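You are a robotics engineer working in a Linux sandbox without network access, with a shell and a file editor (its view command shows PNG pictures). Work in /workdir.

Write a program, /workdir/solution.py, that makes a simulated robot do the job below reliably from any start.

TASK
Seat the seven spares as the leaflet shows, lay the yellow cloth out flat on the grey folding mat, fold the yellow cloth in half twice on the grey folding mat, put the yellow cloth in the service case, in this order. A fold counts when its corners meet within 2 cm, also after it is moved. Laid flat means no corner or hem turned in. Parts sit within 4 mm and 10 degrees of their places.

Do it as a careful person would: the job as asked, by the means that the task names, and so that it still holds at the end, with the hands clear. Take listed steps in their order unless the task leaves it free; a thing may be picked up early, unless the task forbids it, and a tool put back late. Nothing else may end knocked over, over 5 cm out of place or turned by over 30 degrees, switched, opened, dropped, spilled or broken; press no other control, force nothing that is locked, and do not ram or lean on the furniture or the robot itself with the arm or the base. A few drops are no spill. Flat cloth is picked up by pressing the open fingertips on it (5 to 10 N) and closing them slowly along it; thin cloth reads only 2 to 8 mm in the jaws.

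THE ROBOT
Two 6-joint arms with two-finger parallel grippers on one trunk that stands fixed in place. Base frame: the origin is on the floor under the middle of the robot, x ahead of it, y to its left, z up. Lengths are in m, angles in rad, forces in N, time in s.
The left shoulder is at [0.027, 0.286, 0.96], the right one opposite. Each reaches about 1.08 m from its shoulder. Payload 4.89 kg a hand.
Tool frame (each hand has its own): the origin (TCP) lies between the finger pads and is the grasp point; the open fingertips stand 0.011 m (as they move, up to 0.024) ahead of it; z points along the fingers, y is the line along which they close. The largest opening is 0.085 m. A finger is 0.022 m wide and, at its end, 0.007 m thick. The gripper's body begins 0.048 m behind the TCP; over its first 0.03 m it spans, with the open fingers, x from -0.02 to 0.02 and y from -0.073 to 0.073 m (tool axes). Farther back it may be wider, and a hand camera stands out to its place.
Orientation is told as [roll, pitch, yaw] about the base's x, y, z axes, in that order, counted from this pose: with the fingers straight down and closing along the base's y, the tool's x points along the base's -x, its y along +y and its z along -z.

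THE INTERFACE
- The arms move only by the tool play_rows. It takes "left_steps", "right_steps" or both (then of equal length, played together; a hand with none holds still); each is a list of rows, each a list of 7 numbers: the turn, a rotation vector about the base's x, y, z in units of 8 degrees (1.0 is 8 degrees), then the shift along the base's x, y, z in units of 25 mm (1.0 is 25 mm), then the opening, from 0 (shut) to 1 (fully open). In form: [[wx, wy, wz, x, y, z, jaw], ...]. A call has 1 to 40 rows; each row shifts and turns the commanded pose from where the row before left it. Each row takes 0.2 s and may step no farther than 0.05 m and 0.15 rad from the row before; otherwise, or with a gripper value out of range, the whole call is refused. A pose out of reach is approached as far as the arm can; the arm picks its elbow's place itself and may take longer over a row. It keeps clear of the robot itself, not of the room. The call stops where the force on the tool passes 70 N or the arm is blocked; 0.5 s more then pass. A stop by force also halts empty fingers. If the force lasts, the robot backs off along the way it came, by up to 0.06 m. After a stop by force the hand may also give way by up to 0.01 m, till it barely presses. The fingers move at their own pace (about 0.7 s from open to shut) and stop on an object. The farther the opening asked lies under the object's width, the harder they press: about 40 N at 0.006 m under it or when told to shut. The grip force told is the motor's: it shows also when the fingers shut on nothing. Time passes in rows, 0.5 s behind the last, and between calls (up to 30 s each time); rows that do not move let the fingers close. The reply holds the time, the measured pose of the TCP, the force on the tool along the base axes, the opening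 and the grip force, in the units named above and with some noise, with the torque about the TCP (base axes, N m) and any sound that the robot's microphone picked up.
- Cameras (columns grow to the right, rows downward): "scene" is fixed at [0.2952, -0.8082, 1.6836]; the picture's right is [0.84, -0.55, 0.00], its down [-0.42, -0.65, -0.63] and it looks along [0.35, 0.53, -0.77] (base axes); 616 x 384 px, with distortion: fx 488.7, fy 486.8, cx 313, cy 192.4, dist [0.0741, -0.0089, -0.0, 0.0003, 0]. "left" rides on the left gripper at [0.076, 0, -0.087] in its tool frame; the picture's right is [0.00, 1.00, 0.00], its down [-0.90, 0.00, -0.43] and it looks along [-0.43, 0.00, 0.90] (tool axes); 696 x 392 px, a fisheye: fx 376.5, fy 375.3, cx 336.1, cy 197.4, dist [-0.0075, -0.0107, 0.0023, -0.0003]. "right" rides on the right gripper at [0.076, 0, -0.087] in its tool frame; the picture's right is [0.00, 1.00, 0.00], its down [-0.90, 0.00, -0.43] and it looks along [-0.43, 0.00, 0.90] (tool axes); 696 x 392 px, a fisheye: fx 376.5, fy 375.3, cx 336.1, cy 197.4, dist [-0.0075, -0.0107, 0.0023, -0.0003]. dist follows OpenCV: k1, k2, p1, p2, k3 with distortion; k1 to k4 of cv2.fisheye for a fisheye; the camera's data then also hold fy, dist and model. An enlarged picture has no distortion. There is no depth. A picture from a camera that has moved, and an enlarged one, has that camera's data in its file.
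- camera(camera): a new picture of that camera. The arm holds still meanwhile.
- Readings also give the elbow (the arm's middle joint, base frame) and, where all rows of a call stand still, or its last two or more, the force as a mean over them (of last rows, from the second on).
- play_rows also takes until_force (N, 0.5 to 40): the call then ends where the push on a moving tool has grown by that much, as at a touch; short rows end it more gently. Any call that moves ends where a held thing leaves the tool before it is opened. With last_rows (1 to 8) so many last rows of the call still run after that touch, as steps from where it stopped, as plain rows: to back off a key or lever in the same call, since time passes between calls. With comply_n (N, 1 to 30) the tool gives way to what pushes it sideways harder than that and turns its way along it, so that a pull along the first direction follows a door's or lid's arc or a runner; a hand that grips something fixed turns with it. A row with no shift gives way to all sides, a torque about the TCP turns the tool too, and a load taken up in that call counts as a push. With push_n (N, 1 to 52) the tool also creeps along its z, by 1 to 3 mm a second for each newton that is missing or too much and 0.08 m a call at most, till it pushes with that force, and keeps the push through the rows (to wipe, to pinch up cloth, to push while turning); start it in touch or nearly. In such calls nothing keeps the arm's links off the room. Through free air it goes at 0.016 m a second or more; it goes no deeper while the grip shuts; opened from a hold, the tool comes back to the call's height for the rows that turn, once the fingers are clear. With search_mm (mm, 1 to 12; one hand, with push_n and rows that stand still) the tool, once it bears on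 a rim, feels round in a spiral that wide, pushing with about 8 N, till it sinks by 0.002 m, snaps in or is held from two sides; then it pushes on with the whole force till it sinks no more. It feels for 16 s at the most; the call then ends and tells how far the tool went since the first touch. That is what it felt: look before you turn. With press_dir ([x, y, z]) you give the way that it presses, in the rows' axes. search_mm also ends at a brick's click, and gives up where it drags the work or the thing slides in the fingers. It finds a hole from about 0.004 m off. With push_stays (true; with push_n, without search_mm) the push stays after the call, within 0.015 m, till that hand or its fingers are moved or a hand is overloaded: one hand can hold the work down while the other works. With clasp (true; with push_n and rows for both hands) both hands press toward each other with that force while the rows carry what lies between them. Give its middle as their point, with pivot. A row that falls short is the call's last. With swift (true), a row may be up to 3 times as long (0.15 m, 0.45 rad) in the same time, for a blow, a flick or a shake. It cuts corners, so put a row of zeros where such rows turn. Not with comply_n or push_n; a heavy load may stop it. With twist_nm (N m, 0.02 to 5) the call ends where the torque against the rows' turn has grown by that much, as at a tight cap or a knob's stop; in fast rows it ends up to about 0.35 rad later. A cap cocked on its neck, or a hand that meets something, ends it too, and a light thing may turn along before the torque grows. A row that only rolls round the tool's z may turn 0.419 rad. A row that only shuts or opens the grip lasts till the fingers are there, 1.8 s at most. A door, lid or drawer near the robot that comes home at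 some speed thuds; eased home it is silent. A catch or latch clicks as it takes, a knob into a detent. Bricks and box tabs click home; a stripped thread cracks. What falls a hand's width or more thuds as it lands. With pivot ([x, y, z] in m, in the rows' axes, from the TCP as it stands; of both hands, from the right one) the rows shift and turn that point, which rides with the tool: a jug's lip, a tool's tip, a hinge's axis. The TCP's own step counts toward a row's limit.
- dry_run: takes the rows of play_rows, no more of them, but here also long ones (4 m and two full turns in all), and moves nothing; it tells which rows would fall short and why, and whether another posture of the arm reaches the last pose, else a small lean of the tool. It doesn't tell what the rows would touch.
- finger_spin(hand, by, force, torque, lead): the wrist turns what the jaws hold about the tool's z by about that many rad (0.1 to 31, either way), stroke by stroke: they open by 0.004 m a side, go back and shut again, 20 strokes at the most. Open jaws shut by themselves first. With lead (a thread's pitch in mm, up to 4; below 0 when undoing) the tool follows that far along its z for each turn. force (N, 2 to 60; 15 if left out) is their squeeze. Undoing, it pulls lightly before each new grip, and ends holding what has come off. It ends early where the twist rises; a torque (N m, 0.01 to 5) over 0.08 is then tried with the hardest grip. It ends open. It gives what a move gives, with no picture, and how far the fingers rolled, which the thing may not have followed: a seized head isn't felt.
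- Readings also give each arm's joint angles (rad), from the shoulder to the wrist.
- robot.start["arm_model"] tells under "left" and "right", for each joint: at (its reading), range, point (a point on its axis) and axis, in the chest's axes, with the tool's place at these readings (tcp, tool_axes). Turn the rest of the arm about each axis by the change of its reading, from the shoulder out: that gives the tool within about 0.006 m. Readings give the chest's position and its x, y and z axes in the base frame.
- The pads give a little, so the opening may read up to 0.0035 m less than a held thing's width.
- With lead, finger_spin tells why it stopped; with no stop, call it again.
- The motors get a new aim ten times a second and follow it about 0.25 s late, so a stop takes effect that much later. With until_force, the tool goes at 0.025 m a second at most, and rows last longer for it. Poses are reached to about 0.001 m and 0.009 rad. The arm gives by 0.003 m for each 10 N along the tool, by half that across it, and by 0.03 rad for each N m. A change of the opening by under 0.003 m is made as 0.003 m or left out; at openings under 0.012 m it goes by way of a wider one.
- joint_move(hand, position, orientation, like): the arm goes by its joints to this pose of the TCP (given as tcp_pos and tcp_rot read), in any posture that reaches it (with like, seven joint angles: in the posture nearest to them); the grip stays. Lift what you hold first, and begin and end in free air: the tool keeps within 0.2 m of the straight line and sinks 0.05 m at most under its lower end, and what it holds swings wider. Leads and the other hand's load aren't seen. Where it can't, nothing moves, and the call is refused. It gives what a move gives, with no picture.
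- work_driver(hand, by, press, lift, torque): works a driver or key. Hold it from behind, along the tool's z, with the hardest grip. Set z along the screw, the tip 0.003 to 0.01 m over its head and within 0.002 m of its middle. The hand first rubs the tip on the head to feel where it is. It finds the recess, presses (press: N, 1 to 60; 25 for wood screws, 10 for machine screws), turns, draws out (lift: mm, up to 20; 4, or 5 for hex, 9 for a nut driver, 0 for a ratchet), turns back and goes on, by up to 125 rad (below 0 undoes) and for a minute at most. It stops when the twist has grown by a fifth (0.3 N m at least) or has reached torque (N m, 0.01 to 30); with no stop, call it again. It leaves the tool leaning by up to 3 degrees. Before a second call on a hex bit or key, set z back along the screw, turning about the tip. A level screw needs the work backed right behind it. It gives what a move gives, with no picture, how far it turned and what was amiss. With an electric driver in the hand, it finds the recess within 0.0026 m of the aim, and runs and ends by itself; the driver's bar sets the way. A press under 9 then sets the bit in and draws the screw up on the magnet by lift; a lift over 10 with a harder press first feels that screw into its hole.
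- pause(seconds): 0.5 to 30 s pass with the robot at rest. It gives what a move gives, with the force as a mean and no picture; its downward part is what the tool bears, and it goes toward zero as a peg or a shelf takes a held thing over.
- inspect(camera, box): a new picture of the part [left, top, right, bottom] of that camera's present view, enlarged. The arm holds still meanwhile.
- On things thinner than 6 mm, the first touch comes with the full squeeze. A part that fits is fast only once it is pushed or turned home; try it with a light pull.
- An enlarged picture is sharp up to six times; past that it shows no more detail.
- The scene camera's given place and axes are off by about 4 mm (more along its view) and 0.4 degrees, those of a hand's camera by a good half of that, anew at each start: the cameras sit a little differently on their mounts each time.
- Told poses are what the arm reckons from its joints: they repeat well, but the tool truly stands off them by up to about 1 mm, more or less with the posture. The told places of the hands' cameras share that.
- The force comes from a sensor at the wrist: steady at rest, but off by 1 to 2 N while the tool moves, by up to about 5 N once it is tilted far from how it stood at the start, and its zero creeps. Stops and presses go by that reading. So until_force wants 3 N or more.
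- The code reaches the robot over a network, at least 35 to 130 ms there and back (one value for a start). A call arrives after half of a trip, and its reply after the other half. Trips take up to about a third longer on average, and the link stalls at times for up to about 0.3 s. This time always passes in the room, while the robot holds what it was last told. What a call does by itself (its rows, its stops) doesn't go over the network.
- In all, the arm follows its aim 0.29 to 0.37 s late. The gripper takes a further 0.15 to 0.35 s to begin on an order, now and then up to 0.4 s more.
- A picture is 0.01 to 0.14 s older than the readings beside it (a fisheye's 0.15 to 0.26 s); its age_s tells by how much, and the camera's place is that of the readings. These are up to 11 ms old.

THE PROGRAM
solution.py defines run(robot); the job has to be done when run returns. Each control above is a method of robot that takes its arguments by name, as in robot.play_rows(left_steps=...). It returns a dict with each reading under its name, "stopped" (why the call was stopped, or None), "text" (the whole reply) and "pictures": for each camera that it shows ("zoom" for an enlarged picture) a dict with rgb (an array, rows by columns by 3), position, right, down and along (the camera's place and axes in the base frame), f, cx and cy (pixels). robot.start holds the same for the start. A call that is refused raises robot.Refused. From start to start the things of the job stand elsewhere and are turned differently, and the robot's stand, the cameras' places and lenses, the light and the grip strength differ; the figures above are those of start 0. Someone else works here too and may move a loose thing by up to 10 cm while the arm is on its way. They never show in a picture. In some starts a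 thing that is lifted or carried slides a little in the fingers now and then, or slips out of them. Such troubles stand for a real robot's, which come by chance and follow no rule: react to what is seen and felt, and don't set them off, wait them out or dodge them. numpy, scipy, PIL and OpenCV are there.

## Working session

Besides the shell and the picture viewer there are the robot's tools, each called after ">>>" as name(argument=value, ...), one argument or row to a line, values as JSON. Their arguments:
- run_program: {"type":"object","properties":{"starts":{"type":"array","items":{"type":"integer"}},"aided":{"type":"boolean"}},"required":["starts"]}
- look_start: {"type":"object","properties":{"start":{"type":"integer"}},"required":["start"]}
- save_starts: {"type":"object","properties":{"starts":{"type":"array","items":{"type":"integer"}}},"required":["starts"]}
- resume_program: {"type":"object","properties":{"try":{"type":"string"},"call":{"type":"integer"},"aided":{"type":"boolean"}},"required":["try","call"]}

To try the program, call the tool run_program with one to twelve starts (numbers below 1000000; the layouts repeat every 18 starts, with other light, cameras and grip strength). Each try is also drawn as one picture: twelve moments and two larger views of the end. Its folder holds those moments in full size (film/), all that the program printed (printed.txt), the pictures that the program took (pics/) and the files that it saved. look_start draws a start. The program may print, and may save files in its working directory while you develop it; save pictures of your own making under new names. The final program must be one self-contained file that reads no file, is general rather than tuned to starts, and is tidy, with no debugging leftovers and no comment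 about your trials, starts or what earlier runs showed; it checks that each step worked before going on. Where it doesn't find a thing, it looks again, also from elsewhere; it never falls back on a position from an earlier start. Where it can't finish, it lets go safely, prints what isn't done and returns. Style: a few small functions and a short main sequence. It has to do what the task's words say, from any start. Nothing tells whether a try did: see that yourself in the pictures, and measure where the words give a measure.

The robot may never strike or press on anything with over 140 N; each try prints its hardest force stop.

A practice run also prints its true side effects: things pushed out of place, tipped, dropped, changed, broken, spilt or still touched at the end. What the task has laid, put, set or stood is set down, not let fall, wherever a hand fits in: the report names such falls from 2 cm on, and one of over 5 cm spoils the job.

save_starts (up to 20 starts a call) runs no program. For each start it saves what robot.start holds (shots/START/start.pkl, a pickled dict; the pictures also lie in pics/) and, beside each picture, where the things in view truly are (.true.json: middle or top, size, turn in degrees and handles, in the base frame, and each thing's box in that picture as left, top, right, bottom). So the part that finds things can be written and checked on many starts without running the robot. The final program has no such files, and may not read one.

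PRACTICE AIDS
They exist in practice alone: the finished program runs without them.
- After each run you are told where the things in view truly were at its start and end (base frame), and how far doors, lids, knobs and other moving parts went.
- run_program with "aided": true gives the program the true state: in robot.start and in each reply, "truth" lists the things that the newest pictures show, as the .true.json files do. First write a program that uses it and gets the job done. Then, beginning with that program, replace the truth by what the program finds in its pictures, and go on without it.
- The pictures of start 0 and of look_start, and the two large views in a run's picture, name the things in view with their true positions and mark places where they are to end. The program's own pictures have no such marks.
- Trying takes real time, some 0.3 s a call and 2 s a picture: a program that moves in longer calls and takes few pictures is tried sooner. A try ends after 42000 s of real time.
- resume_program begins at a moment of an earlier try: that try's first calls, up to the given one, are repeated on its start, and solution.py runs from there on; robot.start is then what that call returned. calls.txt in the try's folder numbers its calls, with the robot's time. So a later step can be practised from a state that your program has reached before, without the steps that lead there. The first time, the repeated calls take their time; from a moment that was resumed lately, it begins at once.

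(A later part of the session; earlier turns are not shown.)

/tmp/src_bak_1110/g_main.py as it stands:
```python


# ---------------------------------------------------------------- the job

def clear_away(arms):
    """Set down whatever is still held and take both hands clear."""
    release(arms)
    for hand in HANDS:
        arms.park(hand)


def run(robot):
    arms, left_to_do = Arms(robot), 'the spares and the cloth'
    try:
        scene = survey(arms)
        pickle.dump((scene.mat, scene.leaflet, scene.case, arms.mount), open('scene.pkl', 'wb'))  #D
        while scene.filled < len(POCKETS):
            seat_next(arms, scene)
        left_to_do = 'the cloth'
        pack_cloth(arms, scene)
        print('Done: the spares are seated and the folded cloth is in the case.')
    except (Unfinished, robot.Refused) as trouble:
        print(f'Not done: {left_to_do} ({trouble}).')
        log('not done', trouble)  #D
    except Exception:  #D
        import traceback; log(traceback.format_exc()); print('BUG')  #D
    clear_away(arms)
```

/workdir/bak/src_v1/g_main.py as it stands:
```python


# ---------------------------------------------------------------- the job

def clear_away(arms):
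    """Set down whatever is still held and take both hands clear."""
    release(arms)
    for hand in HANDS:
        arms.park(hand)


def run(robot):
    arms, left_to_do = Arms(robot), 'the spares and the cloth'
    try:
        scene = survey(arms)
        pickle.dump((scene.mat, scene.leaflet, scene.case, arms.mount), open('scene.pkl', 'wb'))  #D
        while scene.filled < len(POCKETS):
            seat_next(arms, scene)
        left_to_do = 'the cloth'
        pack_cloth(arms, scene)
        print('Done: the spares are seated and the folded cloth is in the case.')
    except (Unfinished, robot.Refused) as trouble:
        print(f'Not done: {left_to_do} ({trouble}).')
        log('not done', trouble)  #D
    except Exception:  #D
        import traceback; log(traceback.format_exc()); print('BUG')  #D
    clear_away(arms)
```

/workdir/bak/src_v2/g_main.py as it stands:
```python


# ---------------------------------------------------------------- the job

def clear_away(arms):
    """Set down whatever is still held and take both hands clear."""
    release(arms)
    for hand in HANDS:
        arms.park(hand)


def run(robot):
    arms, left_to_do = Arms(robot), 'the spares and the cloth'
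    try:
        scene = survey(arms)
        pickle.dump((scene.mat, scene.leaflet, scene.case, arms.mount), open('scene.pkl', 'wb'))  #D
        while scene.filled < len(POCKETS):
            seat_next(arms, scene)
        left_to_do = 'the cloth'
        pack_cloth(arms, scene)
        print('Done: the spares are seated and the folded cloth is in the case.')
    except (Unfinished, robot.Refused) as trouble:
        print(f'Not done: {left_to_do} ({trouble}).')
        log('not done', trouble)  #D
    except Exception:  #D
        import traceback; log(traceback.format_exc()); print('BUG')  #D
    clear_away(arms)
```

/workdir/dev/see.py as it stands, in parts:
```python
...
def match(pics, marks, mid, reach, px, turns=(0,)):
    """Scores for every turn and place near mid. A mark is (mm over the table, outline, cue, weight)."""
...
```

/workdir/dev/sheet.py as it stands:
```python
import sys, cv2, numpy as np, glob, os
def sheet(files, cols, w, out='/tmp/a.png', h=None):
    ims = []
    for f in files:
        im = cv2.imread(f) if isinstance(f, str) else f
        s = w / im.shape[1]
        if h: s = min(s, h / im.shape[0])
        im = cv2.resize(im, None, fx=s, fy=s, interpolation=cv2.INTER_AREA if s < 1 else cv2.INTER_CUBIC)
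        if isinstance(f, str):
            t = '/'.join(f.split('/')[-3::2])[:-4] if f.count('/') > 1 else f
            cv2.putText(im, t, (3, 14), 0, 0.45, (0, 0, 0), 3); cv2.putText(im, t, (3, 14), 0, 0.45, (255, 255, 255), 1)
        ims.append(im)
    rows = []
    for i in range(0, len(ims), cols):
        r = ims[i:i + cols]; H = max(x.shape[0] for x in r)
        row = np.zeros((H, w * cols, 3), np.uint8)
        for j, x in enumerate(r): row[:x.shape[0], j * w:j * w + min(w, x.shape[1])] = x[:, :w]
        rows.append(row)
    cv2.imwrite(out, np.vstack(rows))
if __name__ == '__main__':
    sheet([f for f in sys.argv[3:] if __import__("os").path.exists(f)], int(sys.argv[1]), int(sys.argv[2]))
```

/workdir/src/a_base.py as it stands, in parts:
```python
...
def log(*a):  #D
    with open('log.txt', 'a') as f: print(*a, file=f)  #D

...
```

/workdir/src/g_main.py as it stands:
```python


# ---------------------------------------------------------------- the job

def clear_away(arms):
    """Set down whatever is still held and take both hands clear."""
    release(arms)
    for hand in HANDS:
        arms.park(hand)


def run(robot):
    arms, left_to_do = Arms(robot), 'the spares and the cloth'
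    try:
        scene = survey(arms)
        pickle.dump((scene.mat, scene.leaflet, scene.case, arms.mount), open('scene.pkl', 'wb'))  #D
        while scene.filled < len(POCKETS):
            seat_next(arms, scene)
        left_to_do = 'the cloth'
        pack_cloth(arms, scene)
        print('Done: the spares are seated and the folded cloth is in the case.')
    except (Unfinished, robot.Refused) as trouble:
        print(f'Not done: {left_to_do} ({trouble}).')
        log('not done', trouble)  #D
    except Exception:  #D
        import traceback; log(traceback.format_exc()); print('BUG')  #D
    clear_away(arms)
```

>>> run_program(
  starts=[0,2,4,5,9,13,16,8],
  aided=true,
)

```text
start 0: the program ran to its end; ended at 284 s after 190 calls; force stops 0; side effects: none; picture: runs/154_start0/film.png
truly, at the start (base frame, m): oil bottle middle [0.934, -0.503, 0.782], turned -118.0 degrees; grease pot middle [0.675, -0.454, 0.762], turned -106.0 degrees; filter cartridge middle [0.686, -0.575, 0.764], turned 101.0 degrees; spare relay middle [0.744, -0.593, 0.762], turned -172.0 degrees; shock absorber middle [0.751, -0.52, 0.77], turned -180.0 degrees; suction cup middle [0.637, -0.559, 0.761], turned 163.0 degrees; suction cup middle [0.776, -0.453, 0.761], turned 144.0 degrees; yellow cloth middle [0.683, 0.315, 0.757], its own corners [[0.713, 0.378, 0.741], [0.668, 0.319, 0.741], [0.639, 0.185, 0.741], [0.685, 0.328, 0.776]], 21% lying open; grey folding mat top [0.688, -0.007, 0.742], turned -90.0 degrees; case top [0.611, -0.3, 0.744], turned -90.0 degrees
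truly, at the end (base frame, m): oil bottle middle [0.934, -0.503, 0.782], turned -118.0 degrees; grease pot middle [0.675, -0.454, 0.762], turned -106.0 degrees; filter cartridge middle [0.686, -0.575, 0.764], turned 101.0 degrees; spare relay middle [0.744, -0.593, 0.762], turned -172.0 degrees; shock absorber middle [0.751, -0.52, 0.77], turned -180.0 degrees; suction cup middle [0.637, -0.559, 0.761], turned 163.0 degrees; suction cup middle [0.776, -0.453, 0.761], turned 144.0 degrees; yellow cloth middle [0.632, 0.126, 0.75], its own corners [[0.661, 0.276, 0.757], [0.665, 0.107, 0.743], [0.612, -0.014, 0.779], [0.754, 0.068, 0.743]], 54% lying open; grey folding mat top [0.688, -0.007, 0.742], turned -90.0 degrees; case top [0.611, -0.3, 0.744], turned -90.0 degrees; service case middle [0.67, -0.3, 0.752], turned -90.0 degrees; yellow plug middle [0.662, 0.664, 0.747], turned -90.0 degrees

start 2: the program ran to its end; ended at 259 s after 168 calls; force stops 0; side effects: none; picture: runs/154_start2/film.png
truly, at the start (base frame, m): oil bottle middle [0.721, -0.407, 0.782], turned 119.0 degrees; grease pot middle [0.813, -0.306, 0.762], turned 61.0 degrees; filter cartridge middle [0.666, -0.454, 0.764], turned -89.0 degrees; spare relay middle [0.462, -0.425, 0.762], turned 104.0 degrees; shock absorber middle [0.487, -0.337, 0.77], turned 34.0 degrees; suction cup middle [0.615, -0.368, 0.761], turned 58.0 degrees; suction cup middle [0.552, -0.362, 0.761], turned -19.0 degrees; yellow cloth middle [0.602, 0.429, 0.756], its own corners [[0.614, 0.514, 0.741], [0.58, 0.437, 0.741], [0.576, 0.295, 0.743], [0.517, 0.454, 0.744]], 29% lying open; grey folding mat top [0.638, 0.143, 0.742], turned -90.0 degrees; case top [0.561, -0.15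, 0.744], turned -90.0 degrees; service case middle [0.62, -0.15, 0.752], turned -90.0 degrees
truly, at the end (base frame, m): oil bottle middle [0.721, -0.407, 0.782], turned 119.0 degrees; grease pot middle [0.813, -0.306, 0.762], turned 61.0 degrees; filter cartridge middle [0.666, -0.454, 0.764], turned -89.0 degrees; spare relay middle [0.462, -0.425, 0.762], turned 104.0 degrees; shock absorber middle [0.487, -0.337, 0.77], turned 34.0 degrees; suction cup middle [0.615, -0.368, 0.761], turned 58.0 degrees; suction cup middle [0.552, -0.362, 0.761], turned -19.0 degrees; yellow cloth middle [0.617, 0.288, 0.751], its own corners [[0.575, 0.449, 0.741], [0.651, 0.219, 0.761], [0.634, 0.139, 0.743], [0.543, 0.307, 0.743]], 42% lying open; grey folding mat top [0.638, 0.143, 0.742], turned -90.0 degrees; case top [0.561, -0.15, 0.744], turned -90.0 degrees; service case middle [0.62, -0.15, 0.752], turned -90.0 degrees; yellow plug middle [0.612, 0.814, 0.747], turned -90.0 degrees

start 4: the program ran to its end; ended at 269 s after 171 calls; force stops 0; side effects: none; picture: runs/154_start4/film.png
truly, at the start (base frame, m): oil bottle middle [0.587, -0.482, 0.782], turned -54.0 degrees; grease pot middle [0.892, -0.469, 0.762], turned 78.0 degrees; filter cartridge middle [0.785, -0.481, 0.764], turned -173.0 degrees; spare relay middle [0.793, -0.647, 0.762], turned -53.0 degrees; shock absorber middle [0.735, -0.557, 0.77], turned -1.0 degrees; suction cup middle [0.668, -0.472, 0.761], turned 156.0 degrees; suction cup middle [0.657, -0.666, 0.761], turned 96.0 degrees; yellow cloth middle [0.782, 0.294, 0.756], its own corners [[0.777, 0.376, 0.741], [0.751, 0.291, 0.742], [0.762, 0.162, 0.743], [0.717, 0.314, 0.746]], 24% lying open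; grey folding mat top [0.738, -0.007, 0.742], turned -90.0 degrees; case top [0.661, -0.3, 0.744], turned -90.0 degrees; service case middle [0.72, -0.3, 0.752], turned -90.0 degrees
truly, at the end (base frame, m): oil bottle middle [0.587, -0.482, 0.782], turned -54.0 degrees; grease pot middle [0.892, -0.469, 0.762], turned 78.0 degrees; filter cartridge middle [0.785, -0.481, 0.764], turned -173.0 degrees; spare relay middle [0.793, -0.647, 0.762], turned -53.0 degrees; shock absorber middle [0.735, -0.557, 0.77], turned -1.0 degrees; suction cup middle [0.668, -0.472, 0.761], turned 156.0 degrees; suction cup middle [0.657, -0.666, 0.761], turned 96.0 degrees; yellow cloth middle [0.674, 0.147, 0.754], its own corners [[0.758, 0.109, 0.769], [0.639, 0.022, 0.743], [0.753, 0.069, 0.747], [0.74, 0.274, 0.741]], 39% lying open; grey folding mat top [0.738, -0.007, 0.742], turned -90.0 degrees; case top [0.661, -0.3, 0.744], turned -90.0 degrees; service case middle [0.72, -0.3, 0.752], turned -90.0 degrees; yellow plug middle [0.712, 0.664, 0.747], turned -90.0 degrees

start 5: the program ran to its end; ended at 268 s after 170 calls; force stops 0; side effects: none; picture: runs/154_start5/film.png
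truly, at the start (base frame, m): oil bottle middle [0.745, -0.353, 0.782], turned -79.0 degrees; grease pot middle [0.556, -0.467, 0.762], turned -44.0 degrees; filter cartridge middle [0.623, -0.359, 0.764], turned -164.0 degrees; spare relay middle [0.72, -0.419, 0.762], turned -159.0 degrees; shock absorber middle [0.656, -0.448, 0.77], turned -2.0 degrees; suction cup middle [0.812, -0.382, 0.761], turned -62.0 degrees; suction cup middle [0.687, -0.347, 0.761], turned 118.0 degrees; yellow cloth middle [0.692, 0.316, 0.759], its own corners [[0.726, 0.387, 0.741], [0.675, 0.313, 0.742], [0.617, 0.207, 0.743], [0.639, 0.377, 0.745]], 27% lying open; grey folding mat top [0.688, 0.093, 0.742], turned -90.0 degrees; case top [0.611, -0.2, 0.744], turned -90.0 degrees; service case middle [0.67, -0.2, 0.752], turned -90.0 degrees; leaflet middle [0.985, -0.148, 0.873], turned -90.0 degrees
truly, at the end (base frame, m): oil bottle middle [0.745, -0.353, 0.782], turned -79.0 degrees; grease pot middle [0.556, -0.467, 0.762], turned -44.0 degrees; filter cartridge middle [0.623, -0.359, 0.764], turned -164.0 degrees; spare relay middle [0.72, -0.419, 0.762], turned -159.0 degrees; shock absorber middle [0.656, -0.448, 0.77], turned -2.0 degrees; suction cup middle [0.812, -0.382, 0.761], turned -62.0 degrees; suction cup middle [0.687, -0.347, 0.761], turned 118.0 degrees; yellow cloth middle [0.632, 0.242, 0.75], its own corners [[0.784, 0.246, 0.747], [0.616, 0.12, 0.743], [0.625, 0.136, 0.745], [0.668, 0.39, 0.741]], 53% lying open; grey folding mat top [0.688, 0.093, 0.742], turned -90.0 degrees; case top [0.611, -0.2, 0.744], turned -90.0 degrees; service case middle [0.67, -0.2, 0.752], turned -90.0 degrees; yellow plug middle [0.662, 0.764, 0.747], turned -90.0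 degrees

start 9: the program ran to its end; ended at 274 s after 135 calls; force stops 0; side effects: none; picture: runs/154_start9/film.png
truly, at the start (base frame, m): oil bottle middle [0.596, -0.418, 0.782], turned -74.0 degrees; grease pot middle [0.727, -0.577, 0.762], turned 83.0 degrees; filter cartridge middle [0.535, -0.46, 0.764], turned -36.0 degrees; spare relay middle [0.771, -0.384, 0.762], turned -3.0 degrees; shock absorber middle [0.689, -0.383, 0.77], turned -36.0 degrees; suction cup middle [0.827, -0.437, 0.761], turned 128.0 degrees; suction cup middle [0.541, -0.405, 0.761], turned -92.0 degrees; yellow cloth middle [0.605, 0.3, 0.759], its own corners [[0.656, 0.361, 0.741], [0.65, 0.301, 0.741], [0.52, 0.244, 0.741], [0.649, 0.259, 0.741]], 24% lying open; grey folding mat top [0.688, 0.043, 0.742], turned -90.0 degrees; case top [0.611, -0.25, 0.744], turned -90.0 degrees; service case middle [0.67, -0.25, 0.752], turned -90.0 degrees; leaflet middle [0.996, -0.174, 0.873], turned -104.0 degrees
truly, at the end (base frame, m): oil bottle middle [0.596, -0.418, 0.782], turned -74.0 degrees; grease pot middle [0.727, -0.577, 0.762], turned 83.0 degrees; filter cartridge middle [0.535, -0.46, 0.764], turned -36.0 degrees; spare relay middle [0.771, -0.384, 0.762], turned -3.0 degrees; shock absorber middle [0.689, -0.383, 0.77], turned -36.0 degrees; suction cup middle [0.827, -0.437, 0.761], turned 128.0 degrees; suction cup middle [0.541, -0.405, 0.761], turned -92.0 degrees; yellow cloth middle [0.634, 0.232, 0.751], its own corners [[0.61, 0.13, 0.759], [0.585, 0.138, 0.749], [0.73, 0.31, 0.741], [0.615, 0.181, 0.761]], 29% lying open; grey folding mat top [0.688, 0.043, 0.742], turned -90.0 degrees; case top [0.611, -0.25, 0.744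], turned -90.0 degrees; service case middle [0.67, -0.25, 0.752], turned -90.0 degrees; yellow plug middle [0.662, 0.714, 0.747], turned -90.0 degrees

start 13: the program ran to its end; ended at 251 s after 150 calls; force stops 0; side effects: none; picture: runs/154_start13/film.png
truly, at the start (base frame, m): oil bottle middle [0.629, -0.302, 0.782], turned 110.0 degrees; grease pot middle [0.757, -0.445, 0.762], turned -88.0 degrees; filter cartridge middle [0.938, -0.156, 0.764], turned -130.0 degrees; spare relay middle [0.847, -0.306, 0.762], turned -53.0 degrees; shock absorber middle [0.693, -0.402, 0.77], turned -120.0 degrees; suction cup middle [0.921, -0.241, 0.761], turned -131.0 degrees; suction cup middle [0.77, -0.298, 0.761], turned 11.0 degrees; yellow cloth middle [0.667, 0.476, 0.757], its own corners [[0.698, 0.539, 0.741], [0.663, 0.471, 0.741], [0.618, 0.352, 0.748], [0.591, 0.523, 0.741]], 27% lying open; grey folding mat top [0.738, 0.193, 0.742], turned -90.0 degrees; case top [0.661, -0.1, 0.744], turned -90.0 degrees; service case middle [0.72, -0.1, 0.752], turned -90.0 degrees
truly, at the end (base frame, m): oil bottle middle [0.629, -0.302, 0.782], turned 110.0 degrees; grease pot middle [0.757, -0.445, 0.762], turned -88.0 degrees; filter cartridge middle [0.938, -0.156, 0.764], turned -130.0 degrees; spare relay middle [0.847, -0.306, 0.762], turned -53.0 degrees; shock absorber middle [0.693, -0.402, 0.77], turned -120.0 degrees; suction cup middle [0.921, -0.241, 0.761], turned -131.0 degrees; suction cup middle [0.77, -0.298, 0.761], turned 11.0 degrees; yellow cloth middle [0.744, 0.351, 0.753], its own corners [[0.685, 0.351, 0.743], [0.686, 0.478, 0.752], [0.667, 0.317, 0.747], [0.779, 0.232, 0.751]], 51% lying open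; grey folding mat top [0.738, 0.193, 0.742], turned -90.0 degrees; case top [0.661, -0.1, 0.744], turned -90.0 degrees; service case middle [0.72, -0.1, 0.752], turned -90.0 degrees; yellow plug middle [0.712, 0.864, 0.747], turned -90.0 degrees

start 16: the program ran to its end; ended at 277 s after 171 calls; force stops 0; side effects: none; picture: runs/154_start16/film.png
truly, at the start (base frame, m): oil bottle middle [0.754, -0.432, 0.782], turned -143.0 degrees; grease pot middle [0.824, -0.38, 0.762], turned 177.0 degrees; filter cartridge middle [0.637, -0.333, 0.764], turned -78.0 degrees; spare relay middle [0.693, -0.33, 0.762], turned -74.0 degrees; shock absorber middle [0.846, -0.465, 0.77], turned -45.0 degrees; suction cup middle [0.656, -0.427, 0.761], turned 129.0 degrees; suction cup middle [0.949, -0.363, 0.761], turned 12.0 degrees; yellow cloth middle [0.826, 0.31, 0.759], its own corners [[0.852, 0.401, 0.741], [0.829, 0.318, 0.741], [0.781, 0.179, 0.743], [0.742, 0.338, 0.741]], 28% lying open; grey folding mat top [0.788, 0.093, 0.742], turned -90.0 degrees; case top [0.711, -0.2, 0.744], turned -90.0 degrees; service case middle [0.77, -0.2, 0.752], turned -90.0 degrees
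truly, at the end (base frame, m): oil bottle middle [0.754, -0.432, 0.782], turned -143.0 degrees; grease pot middle [0.824, -0.38, 0.762], turned 177.0 degrees; filter cartridge middle [0.637, -0.333, 0.764], turned -78.0 degrees; spare relay middle [0.693, -0.33, 0.762], turned -74.0 degrees; shock absorber middle [0.846, -0.465, 0.77], turned -45.0 degrees; suction cup middle [0.656, -0.427, 0.761], turned 129.0 degrees; suction cup middle [0.949, -0.363, 0.761], turned 12.0 degrees; yellow cloth middle [0.749, 0.212, 0.754], its own corners [[0.7, 0.042, 0.761], [0.859, 0.169, 0.743], [0.751, 0.385, 0.766], [0.688, 0.154, 0.765]], 46% lying open; grey folding mat top [0.788, 0.093, 0.742], turned -90.0 degrees; case top [0.711, -0.2, 0.744], turned -90.0 degrees; service case middle [0.77, -0.2, 0.752], turned -90.0 degrees; yellow plug middle [0.762, 0.764, 0.747], turned -90.0 degrees

start 8: the program ran to its end; ended at 257 s after 151 calls; force stops 0; side effects: none; picture: runs/154_start8/film.png
truly, at the start (base frame, m): oil bottle middle [0.915, -0.437, 0.782], turned -35.0 degrees; grease pot middle [0.866, -0.615, 0.762], turned 156.0 degrees; filter cartridge middle [0.664, -0.47, 0.764], turned -76.0 degrees; spare relay middle [0.787, -0.508, 0.762], turned 1.0 degrees; shock absorber middle [0.716, -0.5, 0.77], turned 161.0 degrees; suction cup middle [0.672, -0.546, 0.761], turned 86.0 degrees; suction cup middle [0.764, -0.58, 0.761], turned 141.0 degrees; yellow cloth middle [0.816, 0.244, 0.756], its own corners [[0.833, 0.31, 0.741], [0.793, 0.242, 0.742], [0.776, 0.12, 0.749], [0.844, 0.247, 0.774]], 20% lying open; grey folding mat top [0.788, -0.007, 0.742], turned -90.0 degrees; case top [0.711, -0.3, 0.744], turned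 -90.0 degrees
truly, at the end (base frame, m): oil bottle middle [0.915, -0.437, 0.782], turned -35.0 degrees; grease pot middle [0.866, -0.615, 0.762], turned 156.0 degrees; filter cartridge middle [0.664, -0.47, 0.764], turned -76.0 degrees; spare relay middle [0.787, -0.508, 0.762], turned 1.0 degrees; shock absorber middle [0.716, -0.5, 0.77], turned 161.0 degrees; suction cup middle [0.672, -0.546, 0.761], turned 86.0 degrees; suction cup middle [0.764, -0.58, 0.761], turned 141.0 degrees; yellow cloth middle [0.761, 0.124, 0.752], its own corners [[0.749, 0.268, 0.771], [0.788, 0.113, 0.744], [0.796, -0.031, 0.744], [0.696, 0.049, 0.743]], 46% lying open; grey folding mat top [0.788, -0.007, 0.742], turned -90.0 degrees; case top [0.711, -0.3, 0.744], turned -90.0 degrees; service case middle [0.77, -0.3, 0.752], turned -90.0 degrees; yellow plug middle [0.762, 0.664, 0.747], turned -90.0 degrees
```

```bash
cd /workdir; cat > dev/hung.py <<'E'
import glob,re,sys
for f in sorted(glob.glob('runs/%s_*/log.txt'%sys.argv[1]),key=lambda f:open(f).readline()):
    L=open(f).read().split('\n'); print(f[5:-8],L[0]); s=''
    for l in L:
        if l.startswith('HUNG'):
            m=re.match(r'HUNG (\w+) (\d+) (\[.*?\]) w (\S+)',l); s+=' %s %-22s %2d'%(m[2] if m[1]=='before' else m[1][0],m[3],float(m[4])*1e4)
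            if m[1]=='trailed': print(s); s=''
        elif 'STOPPED' in l or 'SHORT' in l or 'Error' in l: print('    ',l[:150])
E
python3 dev/hung.py 154
```

```text
154_start0 VARIANT a=(0,0,0.12),pat=[1,0,-1,0],n=3
 39 [24, 171, 318, 263]    25 s [24, 175, 317, 263]    25 t [24, 145, 287, 242]    25
 60 [17, 267, 372, 265]    17 s [17, 267, 373, 266]    17 t [17, 241, 336, 208]    17
 80 [7, 270, 375, 257]     17 s [6, 271, 376, 257]     17 t [6, 252, 342, 202]     17
 100 [17, 272, 373, 259]    20 s [18, 273, 377, 257]    20 t [17, 241, 339, 215]    20
 120 [15, 264, 374, 270]    20 s [16, 263, 374, 271]    20 t [15, 242, 339, 241]    20
 140 [12, 256, 368, 253]    20 s [13, 255, 370, 253]    20 t [12, 220, 309, 235]    20
 161 [13, 258, 346, 240]    25 s [13, 258, 346, 239]    25 t [13, 234, 314, 186]    25
 182 [23, 218, 341, 246]    31 s [23, 217, 338, 247]    31 t [23, 170, 288, 230]    31
154_start4 VARIANT a=(0,0,0.12),pat=[1,0,-1,0],n=3
 38 [20, 239, 367, 250]    25 s [20, 243, 366, 249]    25 t [20, 236, 315, 206]    25
 60 [6, 252, 369, 271]     25 s [6, 250, 369, 271]     25 t [7, 187, 295, 244]     25
 81 [118, 289, 308, 136]   25 s [116, 289, 307, 140]   25 t [43, 263, 279, 116]    25
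 102 [39, 217, 337, 257]    28 s [39, 217, 338, 259]    28 t [34, 163, 261, 241]    28
 123 [65, 272, 328, 179]    25 s [63, 272, 328, 178]    25 t [57, 241, 261, 151]    28
 143 [54, 205, 321, 256]    25 s [54, 204, 320, 257]    25 t [39, 182, 260, 214]    25
 163 [37, 210, 337, 265]    28 s [37, 209, 338, 266]    28 t [38, 172, 262, 211]    28
154_start9 VARIANT a=(0,0,0.14),pat=[1,-1],n=5
 42 [8, 272, 386, 268]     19 s [8, 272, 386, 268]     19 t [8, 238, 354, 184]     19
 64 [19, 263, 382, 268]    19 s [18, 263, 385, 261]    19 t [18, 227, 341, 190]    19
 85 [34, 231, 370, 282]    19 s [35, 232, 370, 281]    19 t [37, 204, 254, 250]    19
 106 [34, 239, 86, 81]      34 s [33, 239, 88, 82]      34 t [35, 179, 139, 50]     34
 127 [95, 171, 272, 235]    30 s [95, 171, 273, 234]    30 t [85, 145, 197, 198]    34
154_start13 VARIANT a=(0,0,0.14),pat=[1,-1],n=5
 38 [27, 250, 364, 254]    25 s [28, 248, 365, 247]    25 t [27, 244, 302, 228]    25
 60 [24, 226, 359, 260]    25 s [25, 227, 360, 255]    25 t [24, 213, 294, 204]    25
 81 [1, 220, 330, 244]     25 s [2, 215, 331, 250]     25 t [1, 168, 259, 238]     25
 102 [25, 155, 321, 266]    32 s [25, 149, 321, 266]    32 t [25, 138, 274, 225]    32
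 122 [19, 200, 327, 255]    25 s [20, 199, 326, 257]    25 t [19, 155, 255, 194]    25
 142 [36, 264, 313, 176]    15 s [35, 263, 314, 179]    15 t [36, 164, 252, 129]    15
154_start16 VARIANT a=(0,0.12,0),pat=[1,0,-1,0],n=3
 39 [26, 138, 326, 262]    25 s [25, 140, 317, 258]    25 t [25, 123, 280, 239]    25
 60 [34, 266, 327, 251]    25 s [32, 269, 367, 254]    25 t [34, 234, 318, 189]    25
 81 [19, 236, 370, 269]    28 s [19, 237, 367, 266]    28 t [19, 195, 305, 216]    28
 102 [36, 255, 347, 232]    31 s [36, 248, 340, 227]    31 t [33, 219, 212, 152]    31
 122 [83, 184, 303, 143]    28 s [81, 181, 302, 139]    28 t [66, 119, 272, 74]     28
 143 [17, 261, 381, 277]    17 s [18, 260, 381, 279]    17 t [17, 202, 341, 254]    17
 163 [19, 265, 379, 240]    20 s [18, 259, 375, 242]    20 t [19, 231, 338, 232]    20
154_start2 VARIANT a=(0,0.12,0),pat=[1,0,-1,0],n=3
 38 [20, 246, 367, 249]    23 s [20, 248, 368, 262]    23 t [20, 215, 328, 177]    23
 59 [23, 247, 363, 251]    23 s [24, 241, 364, 252]    23 t [25, 220, 295, 231]    23
 79 [28, 263, 323, 190]    23 s [29, 268, 323, 194]    23 t [29, 187, 293, 134]    23
 99 [30, 250, 360, 218]    20 s [31, 249, 357, 220]    20 t [31, 232, 314, 217]    20
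 119 [24, 245, 328, 241]    27 s [24, 244, 323, 249]    27 t [24, 163, 281, 163]    27
 139 [18, 254, 334, 209]    17 s [18, 253, 343, 207]    17 t [25, 235, 268, 191]    17
 160 [48, 250, 340, 192]    27 s [48, 241, 336, 186]    27 t [48, 209, 288, 137]    27
154_start8 VARIANT a=(0,0.14,0),pat=[1,-1],n=5
 38 [52, 199, 337, 259]    28 s [52, 194, 339, 262]    28 t [52, 131, 290, 214]    28
 60 [4, 261, 383, 265]     20 s [4, 259, 384, 269]     20 t [2, 215, 336, 230]     20
 80 [17, 258, 380, 258]    20 s [17, 265, 381, 267]    20 t [17, 237, 305, 244]    20
 101 [25, 230, 368, 269]    23 s [25, 236, 366, 267]    23 t [26, 150, 325, 222]    23
 122 [19, 262, 376, 251]    20 s [18, 257, 376, 248]    20 t [19, 184, 327, 209]    20
 143 [27, 232, 355, 259]    28 s [27, 223, 357, 258]    28 t [26, 166, 307, 234]    28
154_start5 VARIANT a=(0,0.14,0),pat=[1,-1],n=5
 38 [18, 251, 368, 255]    36 s [18, 247, 373, 257]    36 t [18, 230, 298, 231]    36
 59 [27, 233, 352, 258]    23 s [27, 224, 354, 257]    23 t [28, 206, 301, 211]    23
 79 [17, 227, 337, 254]    23 s [16, 231, 343, 247]    23 t [17, 143, 273, 177]    23
 100 [29, 207, 338, 270]    23 s [29, 207, 340, 273]    23 t [29, 188, 277, 242]    23
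 121 [82, 153, 284, 277]    23 s [86, 148, 286, 280]    23 t [62, 113, 253, 234]    23
 142 [42, 206, 322, 262]    23 s [40, 199, 322, 258]    23 t [31, 182, 270, 234]    23
 162 [14, 199, 325, 260]    23 s [14, 196, 326, 258]    23 t [14, 183, 259, 242]    23
```

```bash
cd /workdir; python3 dev/sheet.py 8 240 $(for r in 13 5; do ls runs/154_start$r/sv_*jpg | grep -E "before|left" | awk '/before/{print p; print} {p=$0}' | head -12; done)
```

```text
(no output)
```

View /tmp/a.png

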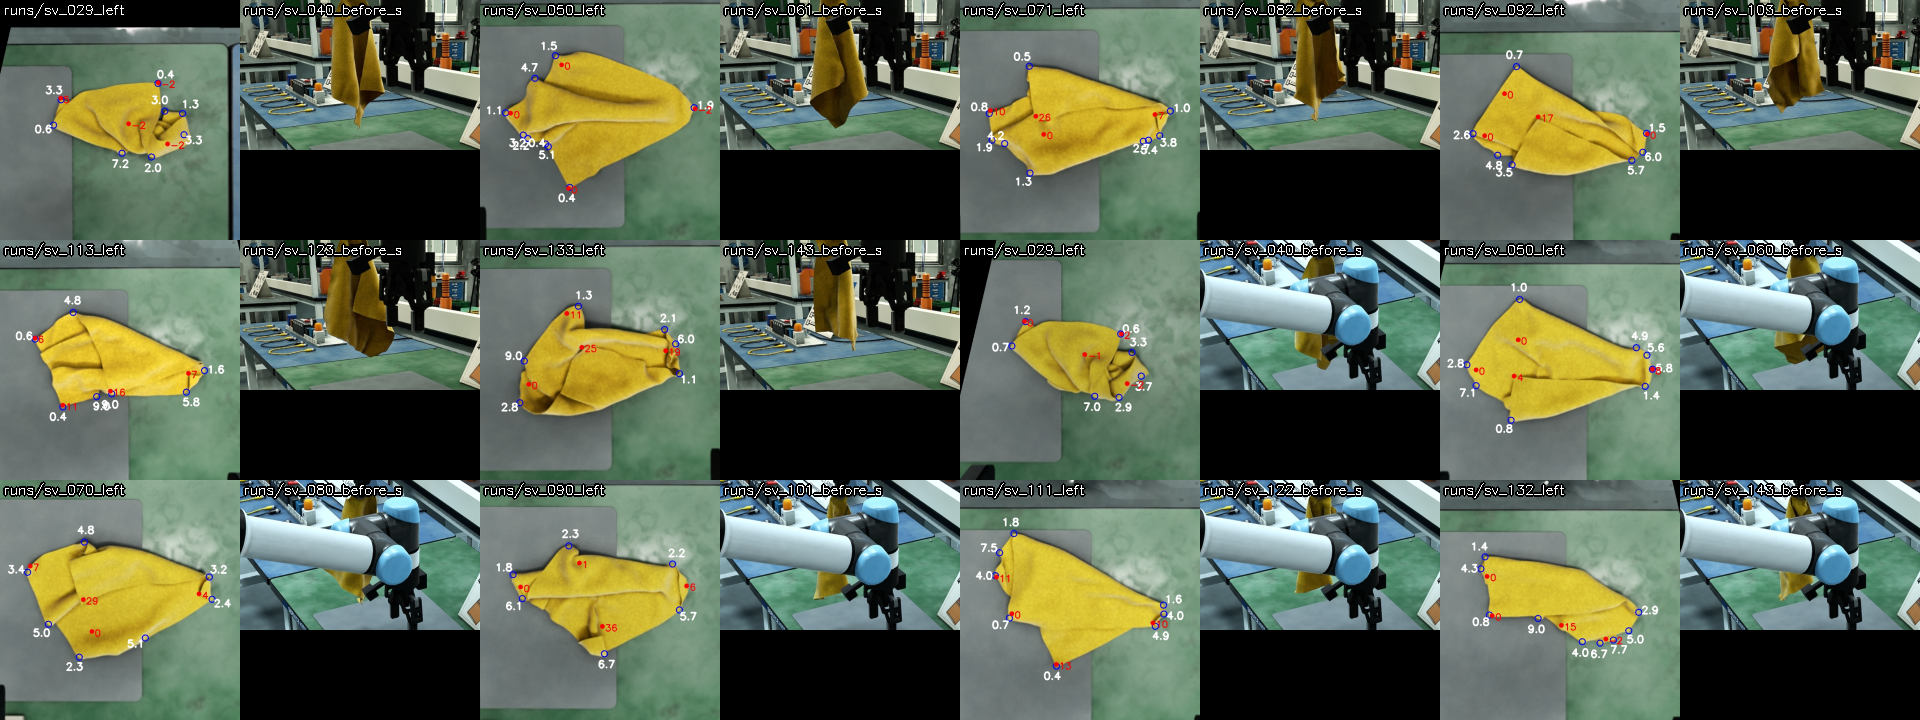

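```bash
cd /workdir; ls; wc -l src/*.py; cat final.sh; cat b.sh
```

```text
b.sh
bak
build.sh
dev
final.sh
pics
queue.txt
runs
shots
show.sh
show2.sh
showlast.sh
solution.py
src
start0
   207 src/a_base.py
   135 src/b_see.py
   504 src/c_spares.py
   191 src/d_see.py
   528 src/e_flat.py
   155 src/f_fold.py
    27 src/g_main.py
    17 src/m_cal.py
    13 src/m_cloth.py
    14 src/m_drop.py
   237 src/m_e1.py
    21 src/m_e2.py
    13 src/m_flat.py
    37 src/m_g1.py
    31 src/m_g2.py
    39 src/m_h1.py
    33 src/m_h2.py
    15 src/m_h3.py
    23 src/m_k1.py
    41 src/m_s1.py
    14 src/m_spares.py
    19 src/m_t1.py
    33 src/m_t2.py
    22 src/m_t3.py
    37 src/m_u1.py
    42 src/m_u2.py
    23 src/m_u3.py
    14 src/m_u4.py
    35 src/m_v1.py
    12 src/m_v2.py
    39 src/m_v3.py
    16 src/m_v4.py
    50 src/m_w1.py
    46 src/m_w2.py
    12 src/m_w3.py
     6 src/m_w4.py
    35 src/m_w5.py
    29 src/m_w6.py
    31 src/m_x1.py
    28 src/m_x2.py
    22 src/m_x3.py
    30 src/m_x4.py
    26 src/m_x5.py
    33 src/m_y1.py
    49 src/m_y2.py
    25 src/m_y3.py
    20 src/m_y4.py
    22 src/m_y5.py
    18 src/m_z1.py
    40 src/m_z2.py
    31 src/m_z3.py
    37 src/m_z4.py
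    26 src/m_z5.py
     2 src/state.py
    54 src/x_dev.py
   187 src/x_e.py
   112 src/x_g.py
    47 src/x_prim.py
    70 src/x_s.py
    20 src/x_u.py
    23 src/x_v.py
    52 src/x_w.py
  3770 total
#!/bin/bash
cd /workdir
FINAL=1 ./build.sh a_base.py b_see.py c_spares.py d_see.py e_flat.py f_fold.py g_main.py
python3 - <<'PY'
import re, ast, builtins
s=open('solution.py').read()
s=re.sub(r'\n{4,}', '\n\n\n', s)
s=s.replace("        return self.reading[hand + '_width']\n\n    def rows", "        return self.reading[hand + '_width']\n\n    def rows")
open('solution.py','w').write(s)
t=ast.parse(s)
loads={n.id for n in ast.walk(t) if isinstance(n,ast.Name) and isinstance(n.ctx,ast.Load)}
attrs={n.attr for n in ast.walk(t) if isinstance(n,ast.Attribute)}
stores={n.id for n in ast.walk(t) if isinstance(n,ast.Name) and not isinstance(n.ctx,ast.Load)}
stores|={n.name for n in ast.walk(t) if isinstance(n,(ast.FunctionDef,ast.ClassDef,ast.ExceptHandler)) and n.name}
stores|={n.arg for n in ast.walk(t) if isinstance(n,ast.arg)}
stores|={(a.asname or a.name) for n in ast.walk(t) if isinstance(n,(ast.Import,ast.ImportFrom)) for a in n.names}
print('undefined', loads-stores-set(dir(builtins)))
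print('unused', stores-loads-attrs)
for f in ast.walk(t):
    if isinstance(f,ast.FunctionDef):
        l={n.id for n in ast.walk(f) if isinstance(n,ast.Name) and isinstance(n.ctx,ast.Load)}
        st={n.id for n in ast.walk(f) if isinstance(n,ast.Name) and isinstance(n.ctx,ast.Store)}|{a.arg for a in f.args.args}
        if st-l-{'_','self'}: print('  unused in', f.name, st-l-{'_','self'})
print(len(s.split('\n')), 'lines; longest', max(len(l) for l in s.split('\n')))
PY
#!/bin/bash
./build.sh a_base.py b_see.py c_spares.py d_see.py e_flat.py $( [ -f src/f_fold.py ] && echo f_fold.py ) x_dev.py state.py "$@"
```

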